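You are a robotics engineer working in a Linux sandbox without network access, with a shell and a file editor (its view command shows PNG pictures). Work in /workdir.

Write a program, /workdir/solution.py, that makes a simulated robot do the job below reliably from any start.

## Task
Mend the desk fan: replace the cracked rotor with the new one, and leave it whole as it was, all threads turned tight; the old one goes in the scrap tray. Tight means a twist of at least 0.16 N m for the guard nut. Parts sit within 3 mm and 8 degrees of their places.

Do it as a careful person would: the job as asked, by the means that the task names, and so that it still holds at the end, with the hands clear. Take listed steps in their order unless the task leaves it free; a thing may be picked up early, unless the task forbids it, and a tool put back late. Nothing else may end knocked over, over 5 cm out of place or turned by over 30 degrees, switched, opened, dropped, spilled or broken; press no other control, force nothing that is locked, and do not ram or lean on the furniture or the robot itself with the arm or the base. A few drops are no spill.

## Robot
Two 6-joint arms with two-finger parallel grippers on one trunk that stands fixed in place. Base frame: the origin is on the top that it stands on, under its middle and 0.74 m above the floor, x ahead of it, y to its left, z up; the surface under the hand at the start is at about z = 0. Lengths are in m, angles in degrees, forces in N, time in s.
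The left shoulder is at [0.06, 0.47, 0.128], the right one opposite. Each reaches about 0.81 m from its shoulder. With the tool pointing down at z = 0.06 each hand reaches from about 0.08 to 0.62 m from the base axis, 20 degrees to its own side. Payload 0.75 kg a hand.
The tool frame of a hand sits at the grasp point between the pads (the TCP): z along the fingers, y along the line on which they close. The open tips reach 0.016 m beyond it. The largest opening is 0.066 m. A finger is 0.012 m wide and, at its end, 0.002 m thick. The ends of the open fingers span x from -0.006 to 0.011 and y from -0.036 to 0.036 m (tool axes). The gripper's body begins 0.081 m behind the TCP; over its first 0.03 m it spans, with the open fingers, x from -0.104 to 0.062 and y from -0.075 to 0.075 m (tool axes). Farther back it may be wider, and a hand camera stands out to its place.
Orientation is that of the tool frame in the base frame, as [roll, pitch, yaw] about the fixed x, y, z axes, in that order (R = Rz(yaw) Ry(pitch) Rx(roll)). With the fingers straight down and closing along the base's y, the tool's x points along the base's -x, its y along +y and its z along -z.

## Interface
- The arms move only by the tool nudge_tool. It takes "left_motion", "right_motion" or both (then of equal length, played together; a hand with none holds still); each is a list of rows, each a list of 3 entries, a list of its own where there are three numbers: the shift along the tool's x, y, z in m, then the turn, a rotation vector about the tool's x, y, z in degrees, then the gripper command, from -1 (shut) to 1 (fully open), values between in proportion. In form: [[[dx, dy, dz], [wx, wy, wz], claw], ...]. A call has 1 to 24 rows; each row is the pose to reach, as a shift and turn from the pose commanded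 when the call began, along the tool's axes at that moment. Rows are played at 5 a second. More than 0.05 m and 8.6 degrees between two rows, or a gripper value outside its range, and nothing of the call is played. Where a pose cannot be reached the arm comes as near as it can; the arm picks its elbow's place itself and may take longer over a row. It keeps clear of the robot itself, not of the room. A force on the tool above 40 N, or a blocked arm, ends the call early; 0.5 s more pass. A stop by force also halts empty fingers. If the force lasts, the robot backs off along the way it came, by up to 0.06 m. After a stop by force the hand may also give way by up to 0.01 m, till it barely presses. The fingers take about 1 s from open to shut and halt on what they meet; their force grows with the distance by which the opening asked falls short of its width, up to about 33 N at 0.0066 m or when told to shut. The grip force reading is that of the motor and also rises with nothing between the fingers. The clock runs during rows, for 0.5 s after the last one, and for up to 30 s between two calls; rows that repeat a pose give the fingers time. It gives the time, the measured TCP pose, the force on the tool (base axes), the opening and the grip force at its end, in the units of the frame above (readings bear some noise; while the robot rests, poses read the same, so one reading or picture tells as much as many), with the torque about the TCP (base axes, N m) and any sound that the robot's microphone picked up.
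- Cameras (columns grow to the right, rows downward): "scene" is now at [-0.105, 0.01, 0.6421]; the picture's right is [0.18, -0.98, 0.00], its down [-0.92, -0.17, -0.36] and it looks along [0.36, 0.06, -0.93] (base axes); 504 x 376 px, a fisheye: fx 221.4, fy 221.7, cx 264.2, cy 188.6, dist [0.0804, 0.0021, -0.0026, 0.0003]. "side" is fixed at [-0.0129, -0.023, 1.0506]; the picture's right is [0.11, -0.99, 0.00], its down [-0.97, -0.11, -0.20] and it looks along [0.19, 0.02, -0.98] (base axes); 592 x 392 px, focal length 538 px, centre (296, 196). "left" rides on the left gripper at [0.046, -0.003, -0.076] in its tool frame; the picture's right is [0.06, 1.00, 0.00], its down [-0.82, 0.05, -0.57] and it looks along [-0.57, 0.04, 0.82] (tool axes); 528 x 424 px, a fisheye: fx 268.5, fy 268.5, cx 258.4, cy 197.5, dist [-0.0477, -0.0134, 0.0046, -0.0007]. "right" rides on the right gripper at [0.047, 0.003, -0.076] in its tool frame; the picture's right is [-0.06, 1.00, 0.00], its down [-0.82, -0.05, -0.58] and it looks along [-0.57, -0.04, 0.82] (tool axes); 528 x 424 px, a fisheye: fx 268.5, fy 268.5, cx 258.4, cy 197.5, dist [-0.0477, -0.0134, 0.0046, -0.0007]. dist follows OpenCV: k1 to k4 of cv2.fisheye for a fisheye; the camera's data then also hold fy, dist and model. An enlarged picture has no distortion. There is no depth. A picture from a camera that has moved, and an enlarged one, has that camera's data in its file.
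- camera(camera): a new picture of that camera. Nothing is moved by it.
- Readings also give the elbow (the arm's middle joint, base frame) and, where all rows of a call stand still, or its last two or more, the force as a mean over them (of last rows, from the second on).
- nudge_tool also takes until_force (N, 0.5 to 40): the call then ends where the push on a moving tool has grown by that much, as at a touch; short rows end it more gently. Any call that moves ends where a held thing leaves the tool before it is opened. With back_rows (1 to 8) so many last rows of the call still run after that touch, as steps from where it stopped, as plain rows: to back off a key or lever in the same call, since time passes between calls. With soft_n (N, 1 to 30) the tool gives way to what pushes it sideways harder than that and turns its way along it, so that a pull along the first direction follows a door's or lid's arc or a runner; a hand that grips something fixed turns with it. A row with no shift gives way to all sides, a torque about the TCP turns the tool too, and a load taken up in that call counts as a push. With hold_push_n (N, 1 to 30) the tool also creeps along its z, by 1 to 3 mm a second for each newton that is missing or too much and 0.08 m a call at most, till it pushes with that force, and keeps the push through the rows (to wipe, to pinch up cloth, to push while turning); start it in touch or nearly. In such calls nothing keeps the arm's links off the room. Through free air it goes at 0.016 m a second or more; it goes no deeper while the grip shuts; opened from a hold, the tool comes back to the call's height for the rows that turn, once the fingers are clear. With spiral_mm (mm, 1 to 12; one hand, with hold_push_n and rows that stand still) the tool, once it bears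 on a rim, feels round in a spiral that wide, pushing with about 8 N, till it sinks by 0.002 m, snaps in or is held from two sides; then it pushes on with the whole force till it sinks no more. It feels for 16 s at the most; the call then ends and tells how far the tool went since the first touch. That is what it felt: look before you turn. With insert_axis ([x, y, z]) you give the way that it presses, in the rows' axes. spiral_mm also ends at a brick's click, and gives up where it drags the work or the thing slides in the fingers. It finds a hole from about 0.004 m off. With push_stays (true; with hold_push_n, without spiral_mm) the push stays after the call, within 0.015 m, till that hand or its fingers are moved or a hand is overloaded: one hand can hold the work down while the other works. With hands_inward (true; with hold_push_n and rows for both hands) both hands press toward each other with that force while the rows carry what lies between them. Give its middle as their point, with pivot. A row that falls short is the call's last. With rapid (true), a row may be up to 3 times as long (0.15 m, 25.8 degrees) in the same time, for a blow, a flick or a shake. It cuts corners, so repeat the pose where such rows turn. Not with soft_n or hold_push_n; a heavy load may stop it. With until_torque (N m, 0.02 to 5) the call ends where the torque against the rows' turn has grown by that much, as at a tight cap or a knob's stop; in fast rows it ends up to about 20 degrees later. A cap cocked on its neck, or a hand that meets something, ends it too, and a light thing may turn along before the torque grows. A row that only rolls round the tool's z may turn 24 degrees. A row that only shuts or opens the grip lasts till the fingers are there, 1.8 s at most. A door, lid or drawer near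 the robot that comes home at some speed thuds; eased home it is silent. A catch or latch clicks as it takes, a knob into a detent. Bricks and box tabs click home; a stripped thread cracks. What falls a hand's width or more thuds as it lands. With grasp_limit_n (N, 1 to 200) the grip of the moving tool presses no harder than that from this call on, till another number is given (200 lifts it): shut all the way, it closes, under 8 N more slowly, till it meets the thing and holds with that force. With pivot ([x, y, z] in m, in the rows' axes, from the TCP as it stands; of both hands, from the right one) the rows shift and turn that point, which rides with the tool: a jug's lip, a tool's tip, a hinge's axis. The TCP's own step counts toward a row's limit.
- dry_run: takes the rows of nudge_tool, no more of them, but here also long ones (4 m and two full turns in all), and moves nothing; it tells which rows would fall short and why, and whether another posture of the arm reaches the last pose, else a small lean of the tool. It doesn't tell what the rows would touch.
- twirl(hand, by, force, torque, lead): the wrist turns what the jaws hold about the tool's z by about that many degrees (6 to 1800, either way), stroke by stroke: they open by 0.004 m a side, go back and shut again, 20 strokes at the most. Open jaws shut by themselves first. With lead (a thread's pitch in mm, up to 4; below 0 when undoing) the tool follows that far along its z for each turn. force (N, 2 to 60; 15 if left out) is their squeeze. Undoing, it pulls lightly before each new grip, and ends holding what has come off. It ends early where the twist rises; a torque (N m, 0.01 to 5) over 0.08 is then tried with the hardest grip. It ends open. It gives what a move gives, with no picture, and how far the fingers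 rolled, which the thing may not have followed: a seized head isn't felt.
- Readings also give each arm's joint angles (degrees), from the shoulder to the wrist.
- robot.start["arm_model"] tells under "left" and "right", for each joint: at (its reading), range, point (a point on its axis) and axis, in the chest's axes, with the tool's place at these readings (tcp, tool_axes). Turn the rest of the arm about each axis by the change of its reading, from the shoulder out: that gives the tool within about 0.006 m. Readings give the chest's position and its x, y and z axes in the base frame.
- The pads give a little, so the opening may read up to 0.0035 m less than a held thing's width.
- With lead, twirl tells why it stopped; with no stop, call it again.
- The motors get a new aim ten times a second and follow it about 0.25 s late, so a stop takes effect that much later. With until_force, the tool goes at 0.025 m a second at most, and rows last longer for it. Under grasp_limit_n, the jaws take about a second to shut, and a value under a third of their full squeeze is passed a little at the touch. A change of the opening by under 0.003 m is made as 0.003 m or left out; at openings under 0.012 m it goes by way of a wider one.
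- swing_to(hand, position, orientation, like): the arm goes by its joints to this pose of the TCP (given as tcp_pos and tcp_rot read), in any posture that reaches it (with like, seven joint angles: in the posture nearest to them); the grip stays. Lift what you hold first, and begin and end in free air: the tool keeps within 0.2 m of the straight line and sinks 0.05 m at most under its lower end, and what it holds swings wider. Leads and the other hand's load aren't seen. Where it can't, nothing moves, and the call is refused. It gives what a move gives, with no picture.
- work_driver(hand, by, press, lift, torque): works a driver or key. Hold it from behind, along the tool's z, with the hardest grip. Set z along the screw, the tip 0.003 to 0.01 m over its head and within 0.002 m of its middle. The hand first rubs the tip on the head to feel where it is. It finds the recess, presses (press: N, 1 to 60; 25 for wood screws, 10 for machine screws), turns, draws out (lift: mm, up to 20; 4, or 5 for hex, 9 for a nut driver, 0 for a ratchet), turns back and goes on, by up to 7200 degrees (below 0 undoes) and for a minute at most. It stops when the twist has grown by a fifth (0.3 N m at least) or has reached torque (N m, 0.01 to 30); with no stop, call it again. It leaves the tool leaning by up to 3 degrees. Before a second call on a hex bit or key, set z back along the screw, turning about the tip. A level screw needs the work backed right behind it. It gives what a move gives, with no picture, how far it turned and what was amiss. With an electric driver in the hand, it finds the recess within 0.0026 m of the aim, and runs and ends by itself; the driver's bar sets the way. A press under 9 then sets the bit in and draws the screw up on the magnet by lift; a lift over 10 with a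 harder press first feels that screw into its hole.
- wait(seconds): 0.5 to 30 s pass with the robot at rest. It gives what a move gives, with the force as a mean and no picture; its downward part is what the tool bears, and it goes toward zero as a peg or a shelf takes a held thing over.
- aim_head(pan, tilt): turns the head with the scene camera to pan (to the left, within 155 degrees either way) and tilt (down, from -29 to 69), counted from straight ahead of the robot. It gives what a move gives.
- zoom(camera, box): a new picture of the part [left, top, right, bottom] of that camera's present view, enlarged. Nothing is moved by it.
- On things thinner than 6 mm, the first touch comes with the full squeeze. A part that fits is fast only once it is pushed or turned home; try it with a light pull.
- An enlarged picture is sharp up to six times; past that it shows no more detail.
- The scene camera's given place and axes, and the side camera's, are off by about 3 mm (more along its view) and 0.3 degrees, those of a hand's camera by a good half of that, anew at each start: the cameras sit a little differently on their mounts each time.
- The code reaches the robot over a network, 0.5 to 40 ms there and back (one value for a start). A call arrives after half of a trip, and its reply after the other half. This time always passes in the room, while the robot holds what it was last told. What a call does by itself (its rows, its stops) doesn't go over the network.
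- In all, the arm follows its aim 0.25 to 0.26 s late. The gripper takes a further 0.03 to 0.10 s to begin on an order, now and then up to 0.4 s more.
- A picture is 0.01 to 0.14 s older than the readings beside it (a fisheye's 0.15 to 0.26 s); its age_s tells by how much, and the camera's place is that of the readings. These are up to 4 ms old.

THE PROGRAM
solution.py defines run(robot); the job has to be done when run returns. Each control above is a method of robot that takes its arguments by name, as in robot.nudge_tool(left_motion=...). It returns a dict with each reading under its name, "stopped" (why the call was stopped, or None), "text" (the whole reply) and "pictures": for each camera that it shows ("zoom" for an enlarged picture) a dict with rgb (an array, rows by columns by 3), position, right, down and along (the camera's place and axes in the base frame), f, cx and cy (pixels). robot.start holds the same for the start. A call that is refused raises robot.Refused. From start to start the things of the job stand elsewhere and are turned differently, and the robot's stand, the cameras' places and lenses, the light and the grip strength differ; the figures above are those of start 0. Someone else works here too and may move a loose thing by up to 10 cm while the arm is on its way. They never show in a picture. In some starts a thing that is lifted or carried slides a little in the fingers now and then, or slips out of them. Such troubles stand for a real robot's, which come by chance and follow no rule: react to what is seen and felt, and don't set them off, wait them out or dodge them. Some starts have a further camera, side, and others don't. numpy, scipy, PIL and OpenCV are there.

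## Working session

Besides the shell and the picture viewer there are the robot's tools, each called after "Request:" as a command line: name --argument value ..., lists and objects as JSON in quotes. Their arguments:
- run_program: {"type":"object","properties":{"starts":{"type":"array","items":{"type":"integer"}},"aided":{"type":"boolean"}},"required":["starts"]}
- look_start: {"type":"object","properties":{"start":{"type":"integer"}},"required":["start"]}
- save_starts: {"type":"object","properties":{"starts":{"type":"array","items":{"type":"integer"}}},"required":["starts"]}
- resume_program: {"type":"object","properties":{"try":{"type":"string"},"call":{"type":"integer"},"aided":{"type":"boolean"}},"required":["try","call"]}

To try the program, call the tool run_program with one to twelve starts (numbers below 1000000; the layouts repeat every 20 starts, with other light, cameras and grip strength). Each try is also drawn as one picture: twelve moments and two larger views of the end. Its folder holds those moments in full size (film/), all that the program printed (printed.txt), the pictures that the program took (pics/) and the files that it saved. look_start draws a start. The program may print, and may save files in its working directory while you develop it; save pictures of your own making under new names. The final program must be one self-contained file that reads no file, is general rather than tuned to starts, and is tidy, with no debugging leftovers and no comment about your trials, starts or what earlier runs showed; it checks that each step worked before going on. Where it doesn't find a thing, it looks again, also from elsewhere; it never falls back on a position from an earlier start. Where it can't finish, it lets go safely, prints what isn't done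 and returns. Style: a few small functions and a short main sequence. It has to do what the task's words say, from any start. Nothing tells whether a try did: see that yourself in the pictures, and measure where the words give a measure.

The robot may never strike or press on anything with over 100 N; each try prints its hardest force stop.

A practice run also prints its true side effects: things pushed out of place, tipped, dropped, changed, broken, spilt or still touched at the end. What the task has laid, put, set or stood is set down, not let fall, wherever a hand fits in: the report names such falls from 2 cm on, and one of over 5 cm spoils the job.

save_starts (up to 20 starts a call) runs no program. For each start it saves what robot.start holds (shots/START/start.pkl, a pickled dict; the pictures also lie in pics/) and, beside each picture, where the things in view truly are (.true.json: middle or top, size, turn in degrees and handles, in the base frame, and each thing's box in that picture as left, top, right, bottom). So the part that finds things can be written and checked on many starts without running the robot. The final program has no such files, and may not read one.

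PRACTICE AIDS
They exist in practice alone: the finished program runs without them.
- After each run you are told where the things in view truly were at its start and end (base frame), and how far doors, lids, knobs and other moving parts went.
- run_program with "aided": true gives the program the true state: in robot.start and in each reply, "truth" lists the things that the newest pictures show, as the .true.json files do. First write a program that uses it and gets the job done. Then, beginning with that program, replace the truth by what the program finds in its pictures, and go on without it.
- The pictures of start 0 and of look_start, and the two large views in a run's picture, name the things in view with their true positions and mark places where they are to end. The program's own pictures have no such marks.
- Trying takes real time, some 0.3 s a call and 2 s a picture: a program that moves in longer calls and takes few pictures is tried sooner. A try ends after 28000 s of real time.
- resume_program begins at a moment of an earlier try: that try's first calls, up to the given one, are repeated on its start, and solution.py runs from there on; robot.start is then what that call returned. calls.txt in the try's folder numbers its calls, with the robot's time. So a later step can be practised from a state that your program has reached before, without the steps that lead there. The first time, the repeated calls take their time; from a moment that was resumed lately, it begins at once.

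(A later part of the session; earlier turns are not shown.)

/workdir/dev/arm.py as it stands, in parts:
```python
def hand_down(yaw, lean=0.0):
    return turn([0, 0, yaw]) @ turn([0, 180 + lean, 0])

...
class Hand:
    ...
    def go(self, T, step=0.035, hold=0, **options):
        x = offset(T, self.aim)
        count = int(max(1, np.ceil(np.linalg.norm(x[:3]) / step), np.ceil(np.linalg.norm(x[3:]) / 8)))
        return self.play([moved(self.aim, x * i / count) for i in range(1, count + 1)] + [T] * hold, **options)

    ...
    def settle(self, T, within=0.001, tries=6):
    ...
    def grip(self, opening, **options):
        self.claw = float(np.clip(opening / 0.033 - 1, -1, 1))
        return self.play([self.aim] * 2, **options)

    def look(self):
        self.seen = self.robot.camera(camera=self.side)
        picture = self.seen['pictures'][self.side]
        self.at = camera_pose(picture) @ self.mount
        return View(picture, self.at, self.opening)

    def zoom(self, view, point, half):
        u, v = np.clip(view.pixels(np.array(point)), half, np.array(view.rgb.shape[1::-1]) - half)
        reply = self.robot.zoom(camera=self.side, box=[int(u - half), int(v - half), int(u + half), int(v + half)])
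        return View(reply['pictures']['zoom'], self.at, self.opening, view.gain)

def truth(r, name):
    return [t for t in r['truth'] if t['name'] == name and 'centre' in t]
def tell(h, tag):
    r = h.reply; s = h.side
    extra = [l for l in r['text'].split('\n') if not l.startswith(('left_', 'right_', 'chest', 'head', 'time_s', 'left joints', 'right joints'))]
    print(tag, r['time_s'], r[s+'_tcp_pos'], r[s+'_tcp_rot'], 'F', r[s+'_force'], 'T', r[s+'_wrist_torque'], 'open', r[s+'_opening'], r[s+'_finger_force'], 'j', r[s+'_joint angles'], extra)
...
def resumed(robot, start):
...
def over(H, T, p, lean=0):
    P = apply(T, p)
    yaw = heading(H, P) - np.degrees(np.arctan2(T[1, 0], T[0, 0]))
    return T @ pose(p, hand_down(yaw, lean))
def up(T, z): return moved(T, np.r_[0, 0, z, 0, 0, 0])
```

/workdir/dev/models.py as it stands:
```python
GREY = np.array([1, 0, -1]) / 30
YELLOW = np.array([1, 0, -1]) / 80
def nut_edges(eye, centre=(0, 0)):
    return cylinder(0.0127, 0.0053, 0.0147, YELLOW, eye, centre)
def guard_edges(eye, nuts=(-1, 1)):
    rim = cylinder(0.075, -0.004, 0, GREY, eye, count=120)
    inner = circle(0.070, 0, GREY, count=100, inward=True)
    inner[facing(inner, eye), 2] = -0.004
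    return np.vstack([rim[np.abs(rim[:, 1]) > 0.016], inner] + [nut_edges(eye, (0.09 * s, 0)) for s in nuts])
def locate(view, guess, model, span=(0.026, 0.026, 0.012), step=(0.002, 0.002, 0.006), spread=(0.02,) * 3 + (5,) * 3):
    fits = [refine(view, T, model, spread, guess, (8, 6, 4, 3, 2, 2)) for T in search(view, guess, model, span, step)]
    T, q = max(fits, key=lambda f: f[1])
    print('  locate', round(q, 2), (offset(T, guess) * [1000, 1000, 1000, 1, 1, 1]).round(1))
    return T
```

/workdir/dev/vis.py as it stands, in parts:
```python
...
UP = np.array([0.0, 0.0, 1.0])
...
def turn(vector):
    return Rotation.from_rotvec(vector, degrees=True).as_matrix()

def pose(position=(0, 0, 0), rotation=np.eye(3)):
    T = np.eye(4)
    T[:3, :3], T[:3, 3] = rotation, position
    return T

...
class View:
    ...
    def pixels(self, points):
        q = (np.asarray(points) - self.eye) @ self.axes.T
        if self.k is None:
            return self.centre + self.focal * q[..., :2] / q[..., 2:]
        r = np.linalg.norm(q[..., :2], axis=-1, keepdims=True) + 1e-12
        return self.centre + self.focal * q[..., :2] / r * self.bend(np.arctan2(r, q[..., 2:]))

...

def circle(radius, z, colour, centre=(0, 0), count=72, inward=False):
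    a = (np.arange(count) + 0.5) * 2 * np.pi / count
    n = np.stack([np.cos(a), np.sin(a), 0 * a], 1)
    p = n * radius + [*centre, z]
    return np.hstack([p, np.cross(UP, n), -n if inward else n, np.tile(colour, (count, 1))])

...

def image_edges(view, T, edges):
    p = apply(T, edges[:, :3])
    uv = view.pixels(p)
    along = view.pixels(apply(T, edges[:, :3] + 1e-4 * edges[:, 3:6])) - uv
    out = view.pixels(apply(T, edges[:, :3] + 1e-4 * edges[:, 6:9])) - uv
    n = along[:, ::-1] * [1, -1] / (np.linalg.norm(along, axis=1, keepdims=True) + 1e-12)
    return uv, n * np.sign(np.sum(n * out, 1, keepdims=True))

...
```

View /tmp/b.png

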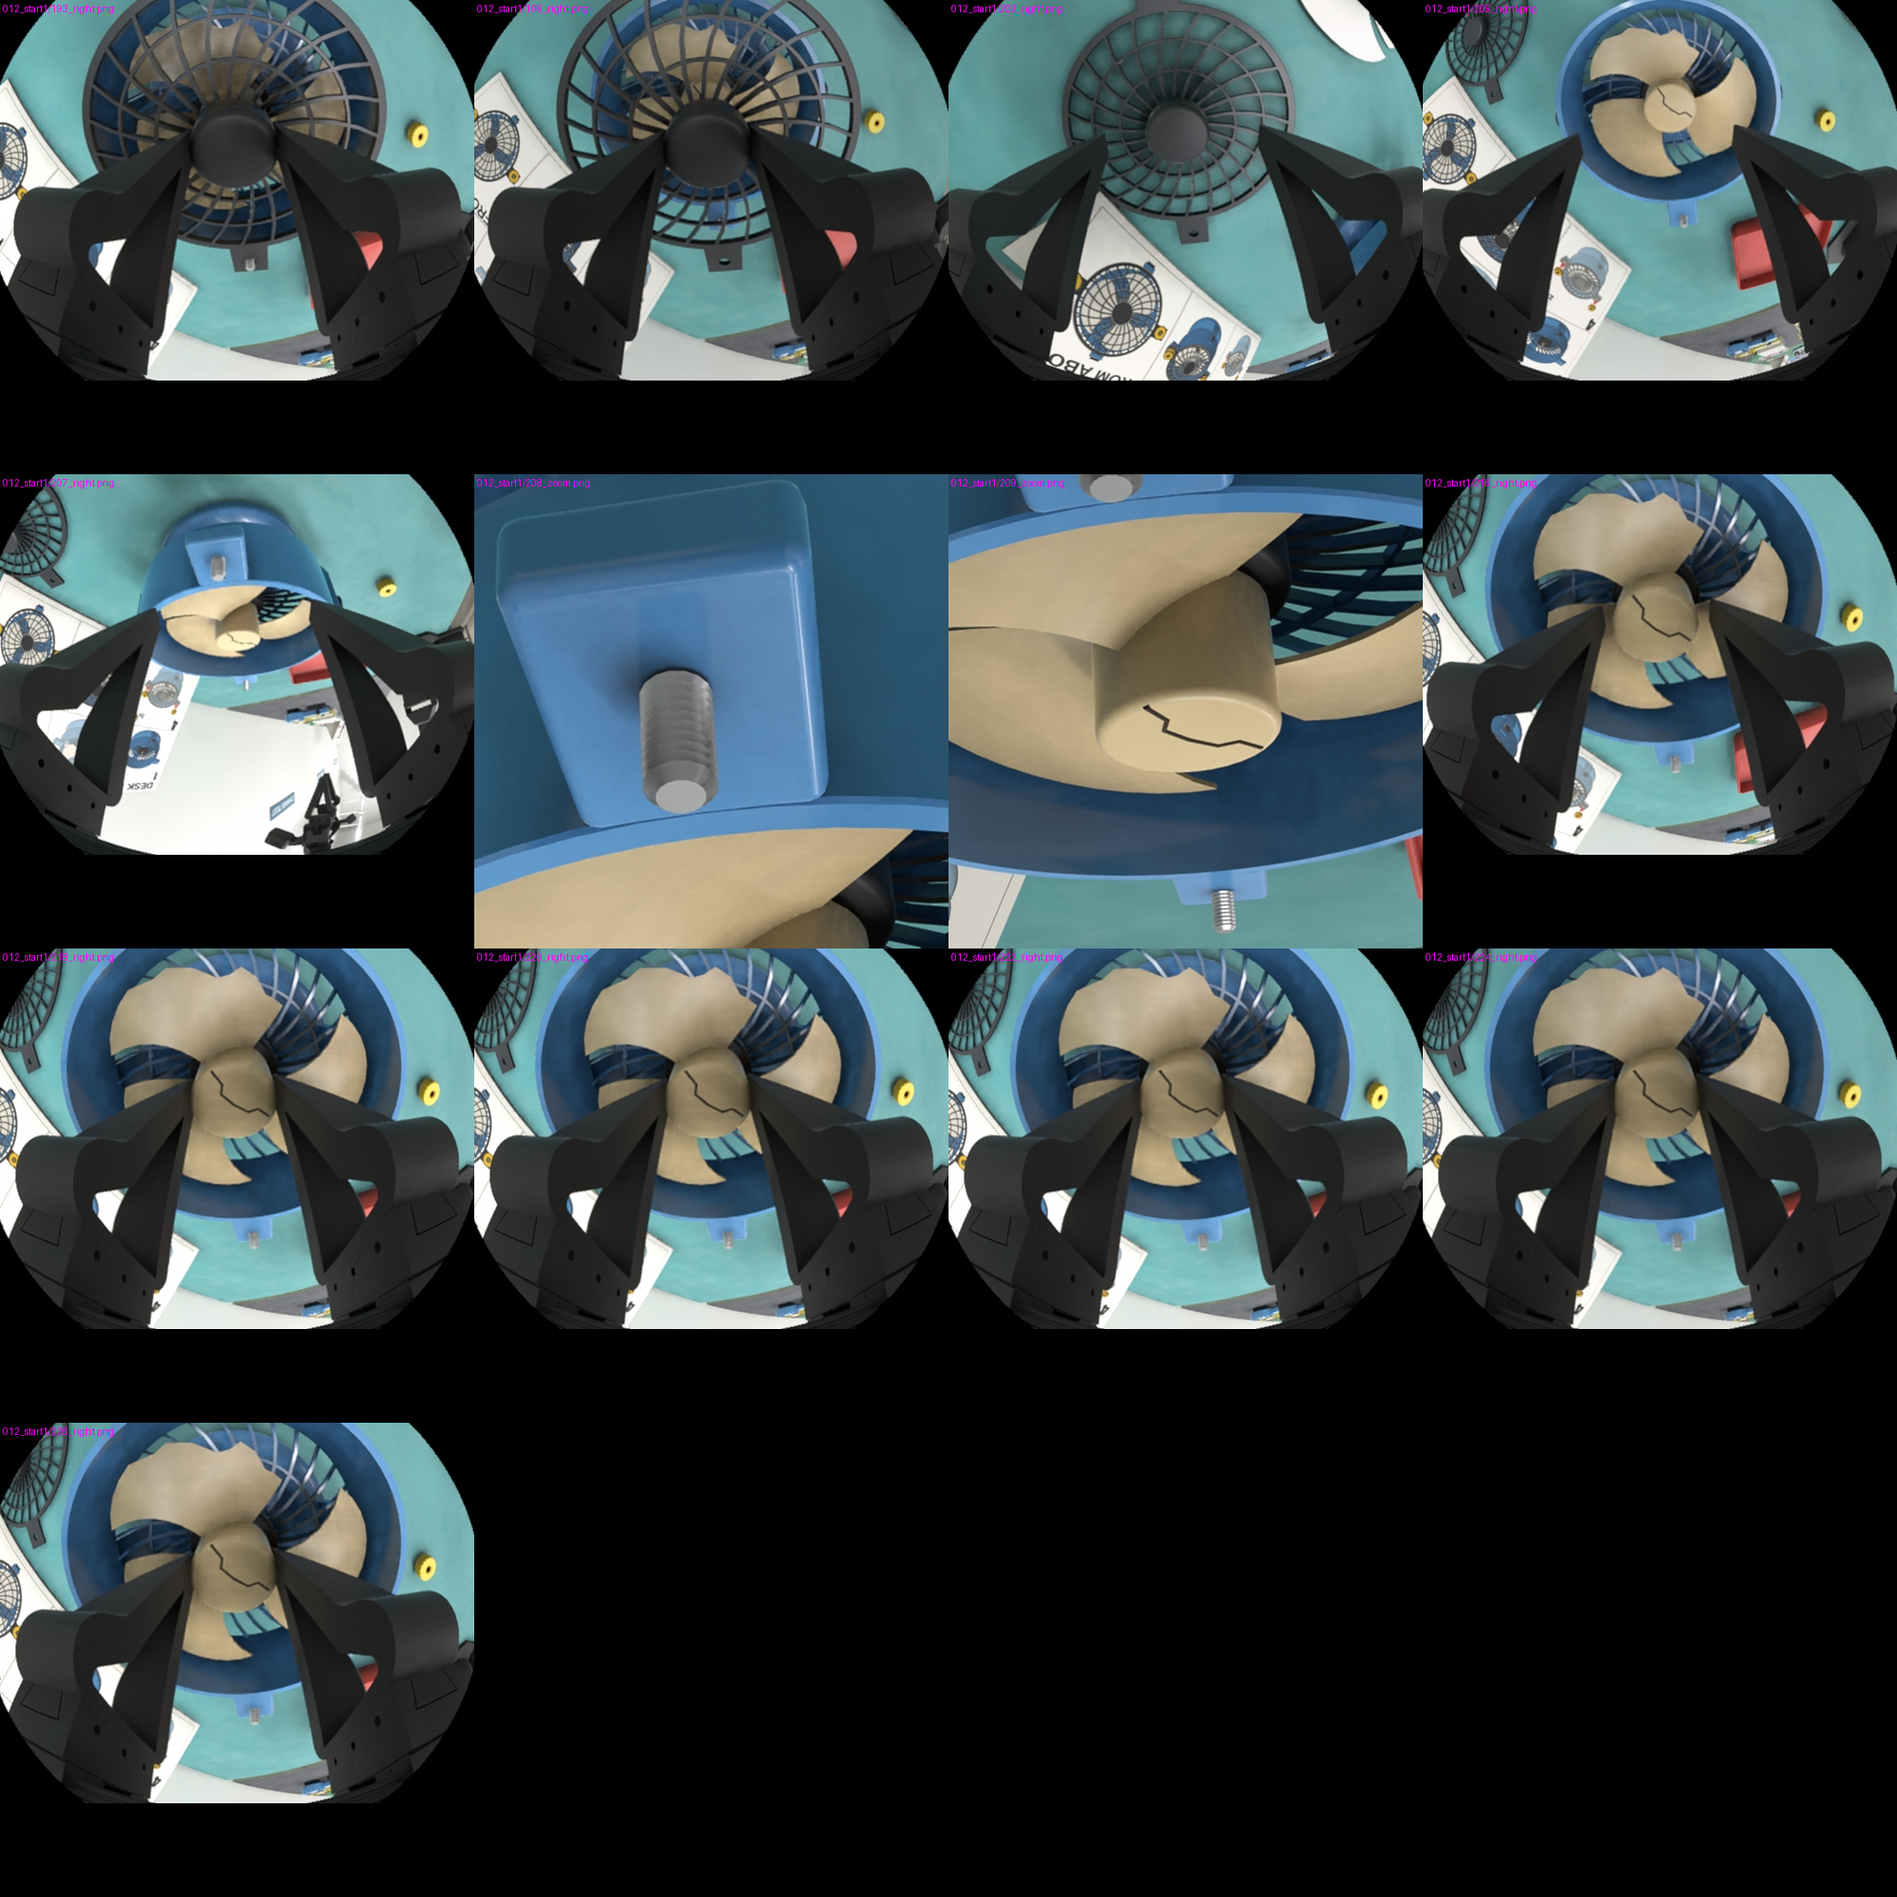

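```bash
cd /workdir
grep -n -B1 -A3 zoom runs/012_start1/calls.txt | tr '\n' ';'
python3 - <<'EOF'
s=open('dev/vis.py').read()
a=s.index("def circle"); b=s.index("def image_edges")
s=s[:a]+'''def edge_table(points, tangents, outward, colour):
    return np.hstack([points, *(np.broadcast_to(c, points.shape) for c in (tangents, outward, colour))])

def circle(radius, z, colour, centre=(0, 0), count=72, inward=False):
    a = (np.arange(count) + 0.5) * 2 * np.pi / count
    n = np.stack([np.cos(a), np.sin(a), 0 * a], 1)
    return edge_table(n * radius + [*centre, z], np.cross(UP, n), -n if inward else n, colour)

def line(a, b, outward, colour, count=8):
    a, b = np.array(a, float), np.array(b, float)
    return edge_table(a + np.outer((np.arange(count) + 0.5) / count, b - a), (b - a) / np.linalg.norm(b - a), outward, colour)

def facing(edges, eye):
    return np.sum(edges[:, 6:9] * (eye - edges[:, :3]), 1) > 0

def outline(edges, thickness, eye, bevel=0.0):
    edges, near = edges.copy(), facing(edges, eye)
    edges[:, 2] -= np.where(near, thickness - bevel, bevel)
    side = np.cross(edges[:, 3:6], eye - edges[:, :3])
    side *= np.sign(np.sum(side * edges[:, 6:9], 1, keepdims=True)) / np.linalg.norm(side, axis=1, keepdims=True)
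    edges[:, :3] += bevel * (side - edges[:, 6:9])
    return edges

def cylinder(radius, low, high, colour, eye, centre=(0, 0), count=40, bevel=0.0):
    parts = [outline(circle(radius, high, colour, centre, count), high - low, eye, bevel)]
    d = eye[:2] - centre
    if np.linalg.norm(d) > 2 * radius:
        for a in np.arctan2(d[1], d[0]) + np.array([-1, 1]) * np.arccos(radius / np.linalg.norm(d)):
            n = np.array([np.cos(a), np.sin(a), 0])
            parts.append(line(n * radius + [*centre, low], n * radius + [*centre, high], n, colour, 3))
    return np.vstack(parts)

def ears(top, colour):
    return np.vstack([line((0.102 * s, -0.01, top), (0.102 * s, 0.01, top), (s, 0, 0), colour, 6) for s in (-1, 1)] + [
        line((0.082 * s, 0.012 * t, top), (0.1 * s, 0.012 * t, top), (0, t, 0), colour, 6) for s in (-1, 1) for t in (-1, 1)])

'''+s[b:]
open('dev/vis.py','w').write(s)
s=open('dev/models.py').read()
s+='''
BLUE = np.array([0, -1, 1]) / 35
BRIGHT = np.array([0.3, 0.3, 0.4]) / 50
def housing_edges(eye):
    rim = circle(0.075, -0.004, BLUE, count=120)
    near = facing(rim, eye)
    rim[near, 9:] = BRIGHT
    inner = circle(0.072, -0.004, BRIGHT, count=100, inward=True)
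    inner = inner[facing(inner, eye)]
    return np.vstack([rim[np.abs(rim[:, 1]) > 0.016], inner, outline(ears(-0.004, BLUE), 0.008, eye, 0.0015)])
'''
open('dev/models.py','w').write(s)
EOF
cat > dev/e1.py <<'EOF'
def run(robot):
    L, R = resumed(robot, 1)
    R.go(up(R.aim, .03))
    v = R.look()
    t = truth(R.seen, 'desk fan')[0]
    fan0 = pose([*t['centre'][:2], 0.099], turn([0, 0, t['yaw']]))
    hold = lambda fan, back: fan @ pose([.09, 0, -.008], hand_down(180, -35)) @ pose([0, 0, -.010 - back])
    R.go(hold(fan0, .05)); R.grip(.045)
    fan = locate(R.look(), fan0, housing_edges)
    R.settle(hold(fan, .025))
    fan = locate(R.look(), fan, housing_edges)
    R.settle(hold(fan, .0))
    R.look(); R.grip(0); tell(R, 'hold'); R.look()
    robot.aim_head(pan=0, tilt=50)
    L.go(over(L, fan0, [0, 0, .05], -20)); L.grip(.05)
    fan = locate(L.look(), fan0, housing_edges)
    L.settle(over(L, fan, [0, 0, .025], -20))
    fan = locate(L.look(), fan, housing_edges)
    L.settle(over(L, fan, [0, 0, -.004], -20))
    L.grip(0); tell(L, 'rotor'); L.look()
    s = View(robot.camera(camera='scene')['pictures']['scene']); u, v = s.pixels(fan0[:3, 3] + [0, 0, .07])
    robot.zoom(camera='scene', box=[int(u-80), int(v-80), int(u+80), int(v+80)])
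    robot.camera(camera='side')
    R.go(up(R.aim, -.008), step=.002); tell(R, 'press')
    for i in range(8):
        L.go(up(L.aim, .005), step=.002); print(L.at[:3,3], L.force, L.reply['right_tcp_pos'], L.reply['right_force'], L.reply.get('sound')); s = robot.camera(camera='left'); print('    ', [(t['centre'], t['yaw'], t['tilt']) for t in truth(s, 'cracked rotor') + truth(s, 'desk fan')])
    R.look()
EOF
cat dev/vis.py dev/arm.py dev/models.py dev/e1.py > solution.py
```

```text
172-172 273.0 s camera;173:173 273.1 s zoom;174:174 273.1 s zoom;175-175 274.7 s nudge_tool;176-176 276.1 s nudge_tool;177-177 278.8 s nudge_tool;
```

```bash
cd /workdir; ls; wc -l dev/*.py; cat dev/vis.py
```

```text
dev
pics
runs
shots
solution.py
start0
  136 dev/arm.py
   39 dev/base.py
   17 dev/draw.py
   27 dev/e1.py
   13 dev/e2.py
   24 dev/models.py
   13 dev/mont.py
   29 dev/t1.py
   22 dev/t2.py
    9 dev/util.py
  185 dev/vis.py
   12 dev/vis0.py
  526 total
import cv2
import numpy as np
from scipy.spatial.transform import Rotation

UP = np.array([0.0, 0.0, 1.0])
MAT = np.array([105.0, 165.0, 160.0])

def turn(vector):
    return Rotation.from_rotvec(vector, degrees=True).as_matrix()

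def pose(position=(0, 0, 0), rotation=np.eye(3)):
    T = np.eye(4)
    T[:3, :3], T[:3, 3] = rotation, position
    return T

def apply(T, points):
    return np.asarray(points) @ T[..., :3, :3].swapaxes(-1, -2) + T[..., :3, 3]

inv = np.linalg.inv

class View:
    def __init__(self, picture, tool=None, opening=0.0, gain=None):
        self.p, self.tool, self.opening = picture, tool, opening
        self.eye = np.array(picture['position'])
        self.axes = np.array([picture['right'], picture['down'], picture['along']])
        self.focal = np.array([picture['f'], picture.get('fy', picture['f'])])
        self.centre = np.array([picture['cx'], picture['cy']])
        self.k = picture['dist'] if picture.get('model') == 'fisheye' else None
        rgb = picture['rgb'].astype(np.float32)
        if gain is None:
            r, g, b = rgb.transpose(2, 0, 1)
            mat = (g > 1.2 * r) & (g > 50) & (b < 1.13 * g) & (b > 0.75 * g)
            gain = MAT / np.median(rgb[mat], 0) if mat.sum() > 500 else np.ones(3)
        self.gain = gain
        self.rgb = (rgb * gain).astype(np.float32)

    def bend(self, t):
        k = self.k
        return t * (1 + t**2 * (k[0] + t**2 * (k[1] + t**2 * (k[2] + t**2 * k[3]))))

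    def pixels(self, points):
        q = (np.asarray(points) - self.eye) @ self.axes.T
        if self.k is None:
            return self.centre + self.focal * q[..., :2] / q[..., 2:]
        r = np.linalg.norm(q[..., :2], axis=-1, keepdims=True) + 1e-12
        return self.centre + self.focal * q[..., :2] / r * self.bend(np.arctan2(r, q[..., 2:]))

    def rays(self, pixels):
        q = (np.asarray(pixels, float) - self.centre) / self.focal
        d = np.linalg.norm(q, axis=-1, keepdims=True) + 1e-12
        t = np.arctan(d)
        if self.k is not None:
            t = d.copy()
            for _ in range(12):
                t = np.clip(t + 0.8 * (d - self.bend(t)), 0, 1.5)
        return np.concatenate([q / d * np.sin(t), np.cos(t)], -1) @ self.axes

    def on_level(self, pixels, z):
        d = self.rays(pixels)
        return self.eye + d * (z - self.eye[2]) / d[..., 2:]

    def sample(self, pixels):
        uv = np.asarray(pixels, np.float32).reshape(-1, pixels.shape[-2], 2)
        out = cv2.remap(self.rgb, uv[..., 0], uv[..., 1], cv2.INTER_LINEAR, borderMode=cv2.BORDER_REPLICATE)
        return out.reshape(pixels.shape[:-1] + (3,))

    def shows(self, points, margin=0.002):
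        uv = self.pixels(points)
        size = np.array(self.rgb.shape[1::-1])
        ok = np.all((uv > 4) & (uv < size - 5), -1)
        if self.tool is None:
            return ok
        if self.k is not None:
            ok &= np.linalg.norm(uv - self.centre, axis=-1) < 0.93 * self.focal[0]
        eye = apply(inv(self.tool), self.eye)
        d = apply(inv(self.tool), points) - eye
        slope = d / np.maximum(-d[..., :1], 1e-6)
        front, back = eye + slope * (eye[0] - 0.006), eye + slope * (eye[0] + 0.009)
        out = np.abs(front[..., 1]) - self.opening / 2
        outline = np.maximum(0.016 - 1.4 * np.maximum(out, 0), -0.016) + 2.5 * margin
        finger = (np.abs(back[..., 1]) > self.opening / 2 - margin) & (front[..., 2] < outline)
        return ok & ~finger & (front[..., 2] > -0.062)

def edge_table(points, tangents, outward, colour):
    return np.hstack([points, *(np.broadcast_to(c, points.shape) for c in (tangents, outward, colour))])

def circle(radius, z, colour, centre=(0, 0), count=72, inward=False):
    a = (np.arange(count) + 0.5) * 2 * np.pi / count
    n = np.stack([np.cos(a), np.sin(a), 0 * a], 1)
    return edge_table(n * radius + [*centre, z], np.cross(UP, n), -n if inward else n, colour)

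def line(a, b, outward, colour, count=8):
    a, b = np.array(a, float), np.array(b, float)
    return edge_table(a + np.outer((np.arange(count) + 0.5) / count, b - a), (b - a) / np.linalg.norm(b - a), outward, colour)

def facing(edges, eye):
    return np.sum(edges[:, 6:9] * (eye - edges[:, :3]), 1) > 0

def outline(edges, thickness, eye, bevel=0.0):
    edges, near = edges.copy(), facing(edges, eye)
    edges[:, 2] -= np.where(near, thickness - bevel, bevel)
    side = np.cross(edges[:, 3:6], eye - edges[:, :3])
    side *= np.sign(np.sum(side * edges[:, 6:9], 1, keepdims=True)) / np.linalg.norm(side, axis=1, keepdims=True)
    edges[:, :3] += bevel * (side - edges[:, 6:9])
    return edges

def cylinder(radius, low, high, colour, eye, centre=(0, 0), count=40, bevel=0.0):
    parts = [outline(circle(radius, high, colour, centre, count), high - low, eye, bevel)]
    d = eye[:2] - centre
    if np.linalg.norm(d) > 2 * radius:
        for a in np.arctan2(d[1], d[0]) + np.array([-1, 1]) * np.arccos(radius / np.linalg.norm(d)):
            n = np.array([np.cos(a), np.sin(a), 0])
            parts.append(line(n * radius + [*centre, low], n * radius + [*centre, high], n, colour, 3))
    return np.vstack(parts)

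def ears(top, colour):
    return np.vstack([line((0.102 * s, -0.01, top), (0.102 * s, 0.01, top), (s, 0, 0), colour, 6) for s in (-1, 1)] + [
        line((0.082 * s, 0.012 * t, top), (0.1 * s, 0.012 * t, top), (0, t, 0), colour, 6) for s in (-1, 1) for t in (-1, 1)])

def image_edges(view, T, edges):
    p = apply(T, edges[:, :3])
    uv = view.pixels(p)
    along = view.pixels(apply(T, edges[:, :3] + 1e-4 * edges[:, 3:6])) - uv
    out = view.pixels(apply(T, edges[:, :3] + 1e-4 * edges[:, 6:9])) - uv
    n = along[:, ::-1] * [1, -1] / (np.linalg.norm(along, axis=1, keepdims=True) + 1e-12)
    return uv, n * np.sign(np.sum(n * out, 1, keepdims=True))

def find_edges(view, uv, n, colours, reach):
    steps = np.arange(-reach - 1.5, reach + 1.6, 0.5)
    at = uv[:, None] + n[:, None] * steps[:, None]
    side = (n[:, ::-1] * [1, -1])[:, None]
    profile = sum(view.sample(at + s * side) for s in (-1, 0, 1)) / 3
    f = np.einsum('ijk,ik->ij', profile, colours)
    drop, steps = f[:, :-4] - f[:, 4:], steps[2:-2]
    peak = (drop[:, 1:-1] >= drop[:, :-2]) & (drop[:, 1:-1] > drop[:, 2:])
    best = 1 + np.argmax(np.minimum(drop[:, 1:-1], 1.5) * peak * (1 - 0.4 * (steps[1:-1] / reach)**2), 1)
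    rows = np.arange(len(uv))
    a, b, c = (drop[rows, best + i] for i in (-1, 0, 1))
    shift = steps[best] + 0.25 * (a - c) / np.minimum(a - 2 * b + c, -1e-6)
    return shift, np.where(peak[rows, best - 1], b, 0)

def moved(T, x):
    return pose(T[:3, 3] + x[:3], turn(x[3:]) @ T[:3, :3])

def offset(T, base):
    return np.r_[T[:3, 3] - base[:3, 3], Rotation.from_matrix(T[:3, :3] @ base[:3, :3].T).as_rotvec(degrees=True)]

def visible_edges(view, T, model):
    edges = model(apply(inv(T), view.eye))
    return edges[view.shows(apply(T, edges[:, :3]))]

def refine(view, T, model, spread, prior=None, reaches=(6, 4, 3, 2, 2), debug=None):
    prior = T if prior is None else prior
    steps = np.diag([1e-4] * 3 + [0.05] * 3)
    for reach in reaches:
        edges = visible_edges(view, T, model)
        if len(edges) < 8:
            return T, 0.0
        uv, n = image_edges(view, T, edges)
        shift, strength = find_edges(view, uv, n, edges[:, 9:], reach)
        J = np.stack([np.sum((view.pixels(apply(moved(T, s), edges[:, :3])) - uv) * n, 1) / s.sum() for s in steps], 1)
        x, soft = np.zeros(6), 1 / np.asarray(spread)**2
        for scale in np.geomspace(reach, max(0.5, reach / 4), 6):
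            w = np.clip(2 * strength - 0.3, 0, 1) / (1 + ((shift - J @ x) / scale)**2)**2
            x = np.linalg.solve(J.T * w @ J + np.diag(soft), J.T * w @ shift - soft * offset(T, prior))
        T = moved(T, x)
    miss = shift - J @ x
    if debug is not None: debug.update(edges=edges, uv=uv, n=n, shift=shift, miss=miss, strength=strength, w=w, sd=np.sqrt(np.diag(inv(J.T * w @ J + np.diag(soft)))))
    return T, float(np.mean((np.abs(miss) < 1.0) & (strength > 0.25)))

def search(view, T, model, span, step, keep=4):
    edges = visible_edges(view, T, model)
    if len(edges) < 8:
        return [T]
    edges = edges[::max(1, len(edges) // 120)]
    grid = np.stack(np.meshgrid(*[np.arange(-s, s + 1e-9, d) for s, d in zip(span, step)]), -1).reshape(-1, 3)
    _, n = image_edges(view, T, edges)
    uv = view.pixels(apply(T, edges[:, :3]) + grid[:, None])
    score = np.clip(np.einsum('ijk,jk->ij', view.sample(uv - 2.5 * n) - view.sample(uv + 2.5 * n), edges[:, 9:]), -0.5, 1).mean(1)
    found = []
    for _ in range(keep):
        best = grid[np.argmax(score)]
        found.append(pose(T[:3, 3] + best, T[:3, :3]))
        score[np.all(np.abs(grid - best) < 1.5 * np.array(step), 1)] = -1
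    return found
```

```bash
cd /workdir; cat dev/arm.py dev/models.py dev/e1.py; cat dev/pics.sh dev/last.sh dev/util.py dev/draw.py
```

```text
def hand_down(yaw, lean=0.0):
    return turn([0, 0, yaw]) @ turn([0, 180 + lean, 0])

def camera_pose(picture):
    axes = np.array([picture['right'], picture['down'], picture['along']]).T
    return pose(picture['position'], Rotation.from_matrix(axes).as_matrix())

BAND = np.array([0.1, 0.8, 0.3, 0.15, 0.25, 0.15])
LEAST = np.array([0.025, 0.04, 0.03, 0.06, 0.05, 0.3])
GAIN = 0.85
LOG = []; V = 0
class Hand:
    def __init__(self, robot, side):
        self.robot, self.side, self.claw = robot, side, 1.0
        self.take(robot.start)
        self.aim = self.at
        self.model = robot.start['arm_model'][side]
        self.mount = inv(camera_pose(robot.start['pictures'][side])) @ self.at
        self.shoulder = np.array(robot.start['arm_model'][side]['point'][1]) + robot.start['chest position']

    def take(self, reply):
        self.reply = reply
        self.at = pose(reply[self.side + '_tcp_pos'], Rotation.from_euler('xyz', reply[self.side + '_tcp_rot'], degrees=True).as_matrix())
        self.joints = reply[self.side + '_joint angles']
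        self.opening = reply[self.side + '_opening']
        self.force = np.array(reply[self.side + '_force'])
        return reply

    def play(self, poses, **options):
        for i in range(0, len(poses), 24):
            steps = [inv(self.aim) @ T for T in poses[i:i + 24]]
            rows = [[S[:3, 3].tolist(), Rotation.from_matrix(S[:3, :3]).as_rotvec(degrees=True).tolist(), self.claw] for S in steps]
            self.take(self.robot.nudge_tool(**{self.side + '_motion': rows}, **options))
            self.aim = poses[i:i + 24][-1]
            if self.reply['stopped']:
                print('STOP', self.side, self.reply['stopped'])
                self.aim = self.at
                return False
        return True

    def go(self, T, step=0.035, hold=0, **options):
        x = offset(T, self.aim)
        count = int(max(1, np.ceil(np.linalg.norm(x[:3]) / step), np.ceil(np.linalg.norm(x[3:]) / 8)))
        return self.play([moved(self.aim, x * i / count) for i in range(1, count + 1)] + [T] * hold, **options)

    def jacobian(self):
        m, T, axes, points = self.model, np.eye(4), [], []
        for i in (0, 1, 3, 4, 5, 6):
            axes.append(T[:3, :3] @ m['axis'][i])
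            points.append(apply(T, m['point'][i]))
            R = turn(axes[-1] * (self.joints[i] - m['at'][i]))
            T = pose(points[-1] - R @ points[-1], R) @ T
        return np.vstack([np.radians(np.cross(axes, apply(T, m['tcp']) - np.array(points))).T, np.array(axes).T])

    def step(self, T, rows=2, **options):
        J = self.jacobian()
        x = offset(T, self.at)
        W = np.diag([1 / 0.0003] * 3 + [1 / 0.6] * 3)
        dq = np.linalg.solve(J, x)
        for free in ([0, 2, 4, 5], [0, 2, 3, 4, 5]):
            part = np.linalg.lstsq(W @ J[:, free], W @ x, rcond=None)[0]
            if np.linalg.norm(W @ (J[:, free] @ part - x)) < 1.3:
                dq = np.zeros(6)
                dq[free] = part
                break
        dq[np.abs(dq) < LEAST] = 0
        way = np.sign(dq)
        lag = np.linalg.solve(J, offset(self.aim, self.at))
        lead = np.where(way == 0, np.clip(lag, -0.6 * BAND, 0.6 * BAND), way * np.maximum(BAND, np.minimum(way * lag, 3 * BAND)) + dq * GAIN)
        x = offset(moved(self.at, J @ lead), self.aim)
        rows = max(rows, int(np.linalg.norm(x[:3]) / 0.004) + 1)
        q0 = self.at
        ok = self.play([moved(self.aim, x * i / rows) for i in range(1, rows + 1)] + [moved(self.aim, x)], **options)
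        LOG.append((dq, lag, lead, np.linalg.solve(J, offset(self.at, q0)), np.linalg.solve(J, offset(self.aim, self.at))))
        return ok

    def settle(self, T, within=0.001, tries=6):
        errs = []
        for i in range(tries):
            x = offset(T, self.at)
            errs.append(round(np.linalg.norm(x[:3]) * 1000, 1))
            if np.linalg.norm(x[:3]) < within and np.linalg.norm(x[3:]) < 1.0:
                break
            self.step(T)
        if V: print('  settle', np.array(errs), (offset(T, self.at) * [1000, 1000, 1000, 1, 1, 1]).round(1))

    def roll(self, degrees, advance=0.0, rate=20, **options):
        count = int(np.ceil(abs(degrees) / rate))
        return self.play([self.aim @ pose([0, 0, advance * i / count], turn([0, 0, degrees * i / count])) for i in range(1, count + 1)], **options)

    def grip(self, opening, **options):
        self.claw = float(np.clip(opening / 0.033 - 1, -1, 1))
        return self.play([self.aim] * 2, **options)

    def look(self):
        self.seen = self.robot.camera(camera=self.side)
        picture = self.seen['pictures'][self.side]
        self.at = camera_pose(picture) @ self.mount
        return View(picture, self.at, self.opening)

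    def zoom(self, view, point, half):
        u, v = np.clip(view.pixels(np.array(point)), half, np.array(view.rgb.shape[1::-1]) - half)
        reply = self.robot.zoom(camera=self.side, box=[int(u - half), int(v - half), int(u + half), int(v + half)])
        return View(reply['pictures']['zoom'], self.at, self.opening, view.gain)

def truth(r, name):
    return [t for t in r['truth'] if t['name'] == name and 'centre' in t]
def tell(h, tag):
    r = h.reply; s = h.side
    extra = [l for l in r['text'].split('\n') if not l.startswith(('left_', 'right_', 'chest', 'head', 'time_s', 'left joints', 'right joints'))]
    print(tag, r['time_s'], r[s+'_tcp_pos'], r[s+'_tcp_rot'], 'F', r[s+'_force'], 'T', r[s+'_wrist_torque'], 'open', r[s+'_opening'], r[s+'_finger_force'], 'j', r[s+'_joint angles'], extra)
def show(r, *names):
    for n in names:
        print('   truth', n, [(t['centre'], t['yaw'], t['tilt']) for t in truth(r, n)])
np.set_printoptions(precision=4, suppress=True, linewidth=200)

def resumed(robot, start):
    import pickle
    s = pickle.load(open(f'/workdir/shots/{start}/start.pkl', 'rb'))
    now = robot.start
    robot.start = s
    hands = Hand(robot, 'left'), Hand(robot, 'right')
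    r = robot.wait(seconds=0.5)
    for h in hands:
        h.take(r); h.aim = h.at
        h.claw = -1.0 if r[h.side + '_finger_force'] > 8 else h.opening / .033 - 1
    return hands
def heading(H, p):
    d = np.asarray(p)[:2] - H.shoulder[:2]
    return np.degrees(np.arctan2(d[1], d[0]))
def over(H, T, p, lean=0):
    P = apply(T, p)
    yaw = heading(H, P) - np.degrees(np.arctan2(T[1, 0], T[0, 0]))
    return T @ pose(p, hand_down(yaw, lean))
def up(T, z): return moved(T, np.r_[0, 0, z, 0, 0, 0])
GREY = np.array([1, 0, -1]) / 30
YELLOW = np.array([1, 0, -1]) / 80
def nut_edges(eye, centre=(0, 0)):
    return cylinder(0.0127, 0.0053, 0.0147, YELLOW, eye, centre)
def guard_edges(eye, nuts=(-1, 1)):
    rim = cylinder(0.075, -0.004, 0, GREY, eye, count=120)
    inner = circle(0.070, 0, GREY, count=100, inward=True)
    inner[facing(inner, eye), 2] = -0.004
    return np.vstack([rim[np.abs(rim[:, 1]) > 0.016], inner] + [nut_edges(eye, (0.09 * s, 0)) for s in nuts])
def locate(view, guess, model, span=(0.026, 0.026, 0.012), step=(0.002, 0.002, 0.006), spread=(0.02,) * 3 + (5,) * 3):
    fits = [refine(view, T, model, spread, guess, (8, 6, 4, 3, 2, 2)) for T in search(view, guess, model, span, step)]
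    T, q = max(fits, key=lambda f: f[1])
    print('  locate', round(q, 2), (offset(T, guess) * [1000, 1000, 1000, 1, 1, 1]).round(1))
    return T

BLUE = np.array([0, -1, 1]) / 35
BRIGHT = np.array([0.3, 0.3, 0.4]) / 50
def housing_edges(eye):
    rim = circle(0.075, -0.004, BLUE, count=120)
    near = facing(rim, eye)
    rim[near, 9:] = BRIGHT
    inner = circle(0.072, -0.004, BRIGHT, count=100, inward=True)
    inner = inner[facing(inner, eye)]
    return np.vstack([rim[np.abs(rim[:, 1]) > 0.016], inner, outline(ears(-0.004, BLUE), 0.008, eye, 0.0015)])
def run(robot):
    L, R = resumed(robot, 1)
    R.go(up(R.aim, .03))
    v = R.look()
    t = truth(R.seen, 'desk fan')[0]
    fan0 = pose([*t['centre'][:2], 0.099], turn([0, 0, t['yaw']]))
    hold = lambda fan, back: fan @ pose([.09, 0, -.008], hand_down(180, -35)) @ pose([0, 0, -.010 - back])
    R.go(hold(fan0, .05)); R.grip(.045)
    fan = locate(R.look(), fan0, housing_edges)
    R.settle(hold(fan, .025))
    fan = locate(R.look(), fan, housing_edges)
    R.settle(hold(fan, .0))
    R.look(); R.grip(0); tell(R, 'hold'); R.look()
    robot.aim_head(pan=0, tilt=50)
    L.go(over(L, fan0, [0, 0, .05], -20)); L.grip(.05)
    fan = locate(L.look(), fan0, housing_edges)
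    L.settle(over(L, fan, [0, 0, .025], -20))
    fan = locate(L.look(), fan, housing_edges)
    L.settle(over(L, fan, [0, 0, -.004], -20))
    L.grip(0); tell(L, 'rotor'); L.look()
    s = View(robot.camera(camera='scene')['pictures']['scene']); u, v = s.pixels(fan0[:3, 3] + [0, 0, .07])
    robot.zoom(camera='scene', box=[int(u-80), int(v-80), int(u+80), int(v+80)])
    robot.camera(camera='side')
    R.go(up(R.aim, -.008), step=.002); tell(R, 'press')
    for i in range(8):
        L.go(up(L.aim, .005), step=.002); print(L.at[:3,3], L.force, L.reply['right_tcp_pos'], L.reply['right_force'], L.reply.get('sound')); s = robot.camera(camera='left'); print('    ', [(t['centre'], t['yaw'], t['tilt']) for t in truth(s, 'cracked rotor') + truth(s, 'desk fan')])
    R.look()
cd /workdir; D=$(ls -d runs/* | tail -1); F=$(ls $D/pics/*.png | grep -v /000_ | tail -${3:-12}); python3 dev/mont.py /tmp/b.png ${1:-4} ${2:-.9} $F
cd /workdir; D=$(ls -d runs/* | tail -1); cat $D/printed.txt | cut -c1-${W:-600}; F=$(ls $D/pics/*.png | grep -v /000_); [ -n "$F" ] && python3 dev/mont.py /tmp/b.png ${1:-4} ${2:-.9} $F
import json, numpy as np, cv2
from PIL import Image
def load(path):
    path = path.replace('.png','').replace('.json','')
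    p = json.load(open(path+'.json'))
    for k in ('position','right','down','along','dist'):
        if k in p: p[k] = np.array(p[k])
    p['rgb'] = np.array(Image.open(path+'.png').convert('RGB'))
    return p
import numpy as np, cv2
from PIL import Image
def draw(view, dbg, scale=2, crop=None, text=''):
    im=np.clip(view.rgb,0,255).astype(np.uint8)
    im=cv2.resize(im,None,fx=scale,fy=scale,interpolation=cv2.INTER_CUBIC)
    if 'uv' in dbg:
      for uv,n,s,m,st in zip(dbg['uv'],dbg['n'],dbg['shift'],dbg['miss'],dbg['strength']):
        q=((uv+n*(s-m)+.5)*scale-.5)
        cv2.circle(im,(int(round(q[0])),int(round(q[1]))),1,(0,255,0) if abs(m)<1 and st>.25 else (255,0,0),-1)
    if crop: im=im[crop[1]*scale:crop[3]*scale,crop[0]*scale:crop[2]*scale].copy()
    cv2.putText(im,text,(3,14),0,.5,(255,0,255),1)
    return im
def sheet(ims,cols,path):
    h=max(i.shape[0] for i in ims); w=max(i.shape[1] for i in ims)
    W=np.zeros((h*((len(ims)+cols-1)//cols),w*min(cols,len(ims)),3),np.uint8)
    for k,i in enumerate(ims): W[k//cols*h:k//cols*h+i.shape[0],k%cols*w:k%cols*w+i.shape[1]]=i
    Image.fromarray(W).save(path)
```

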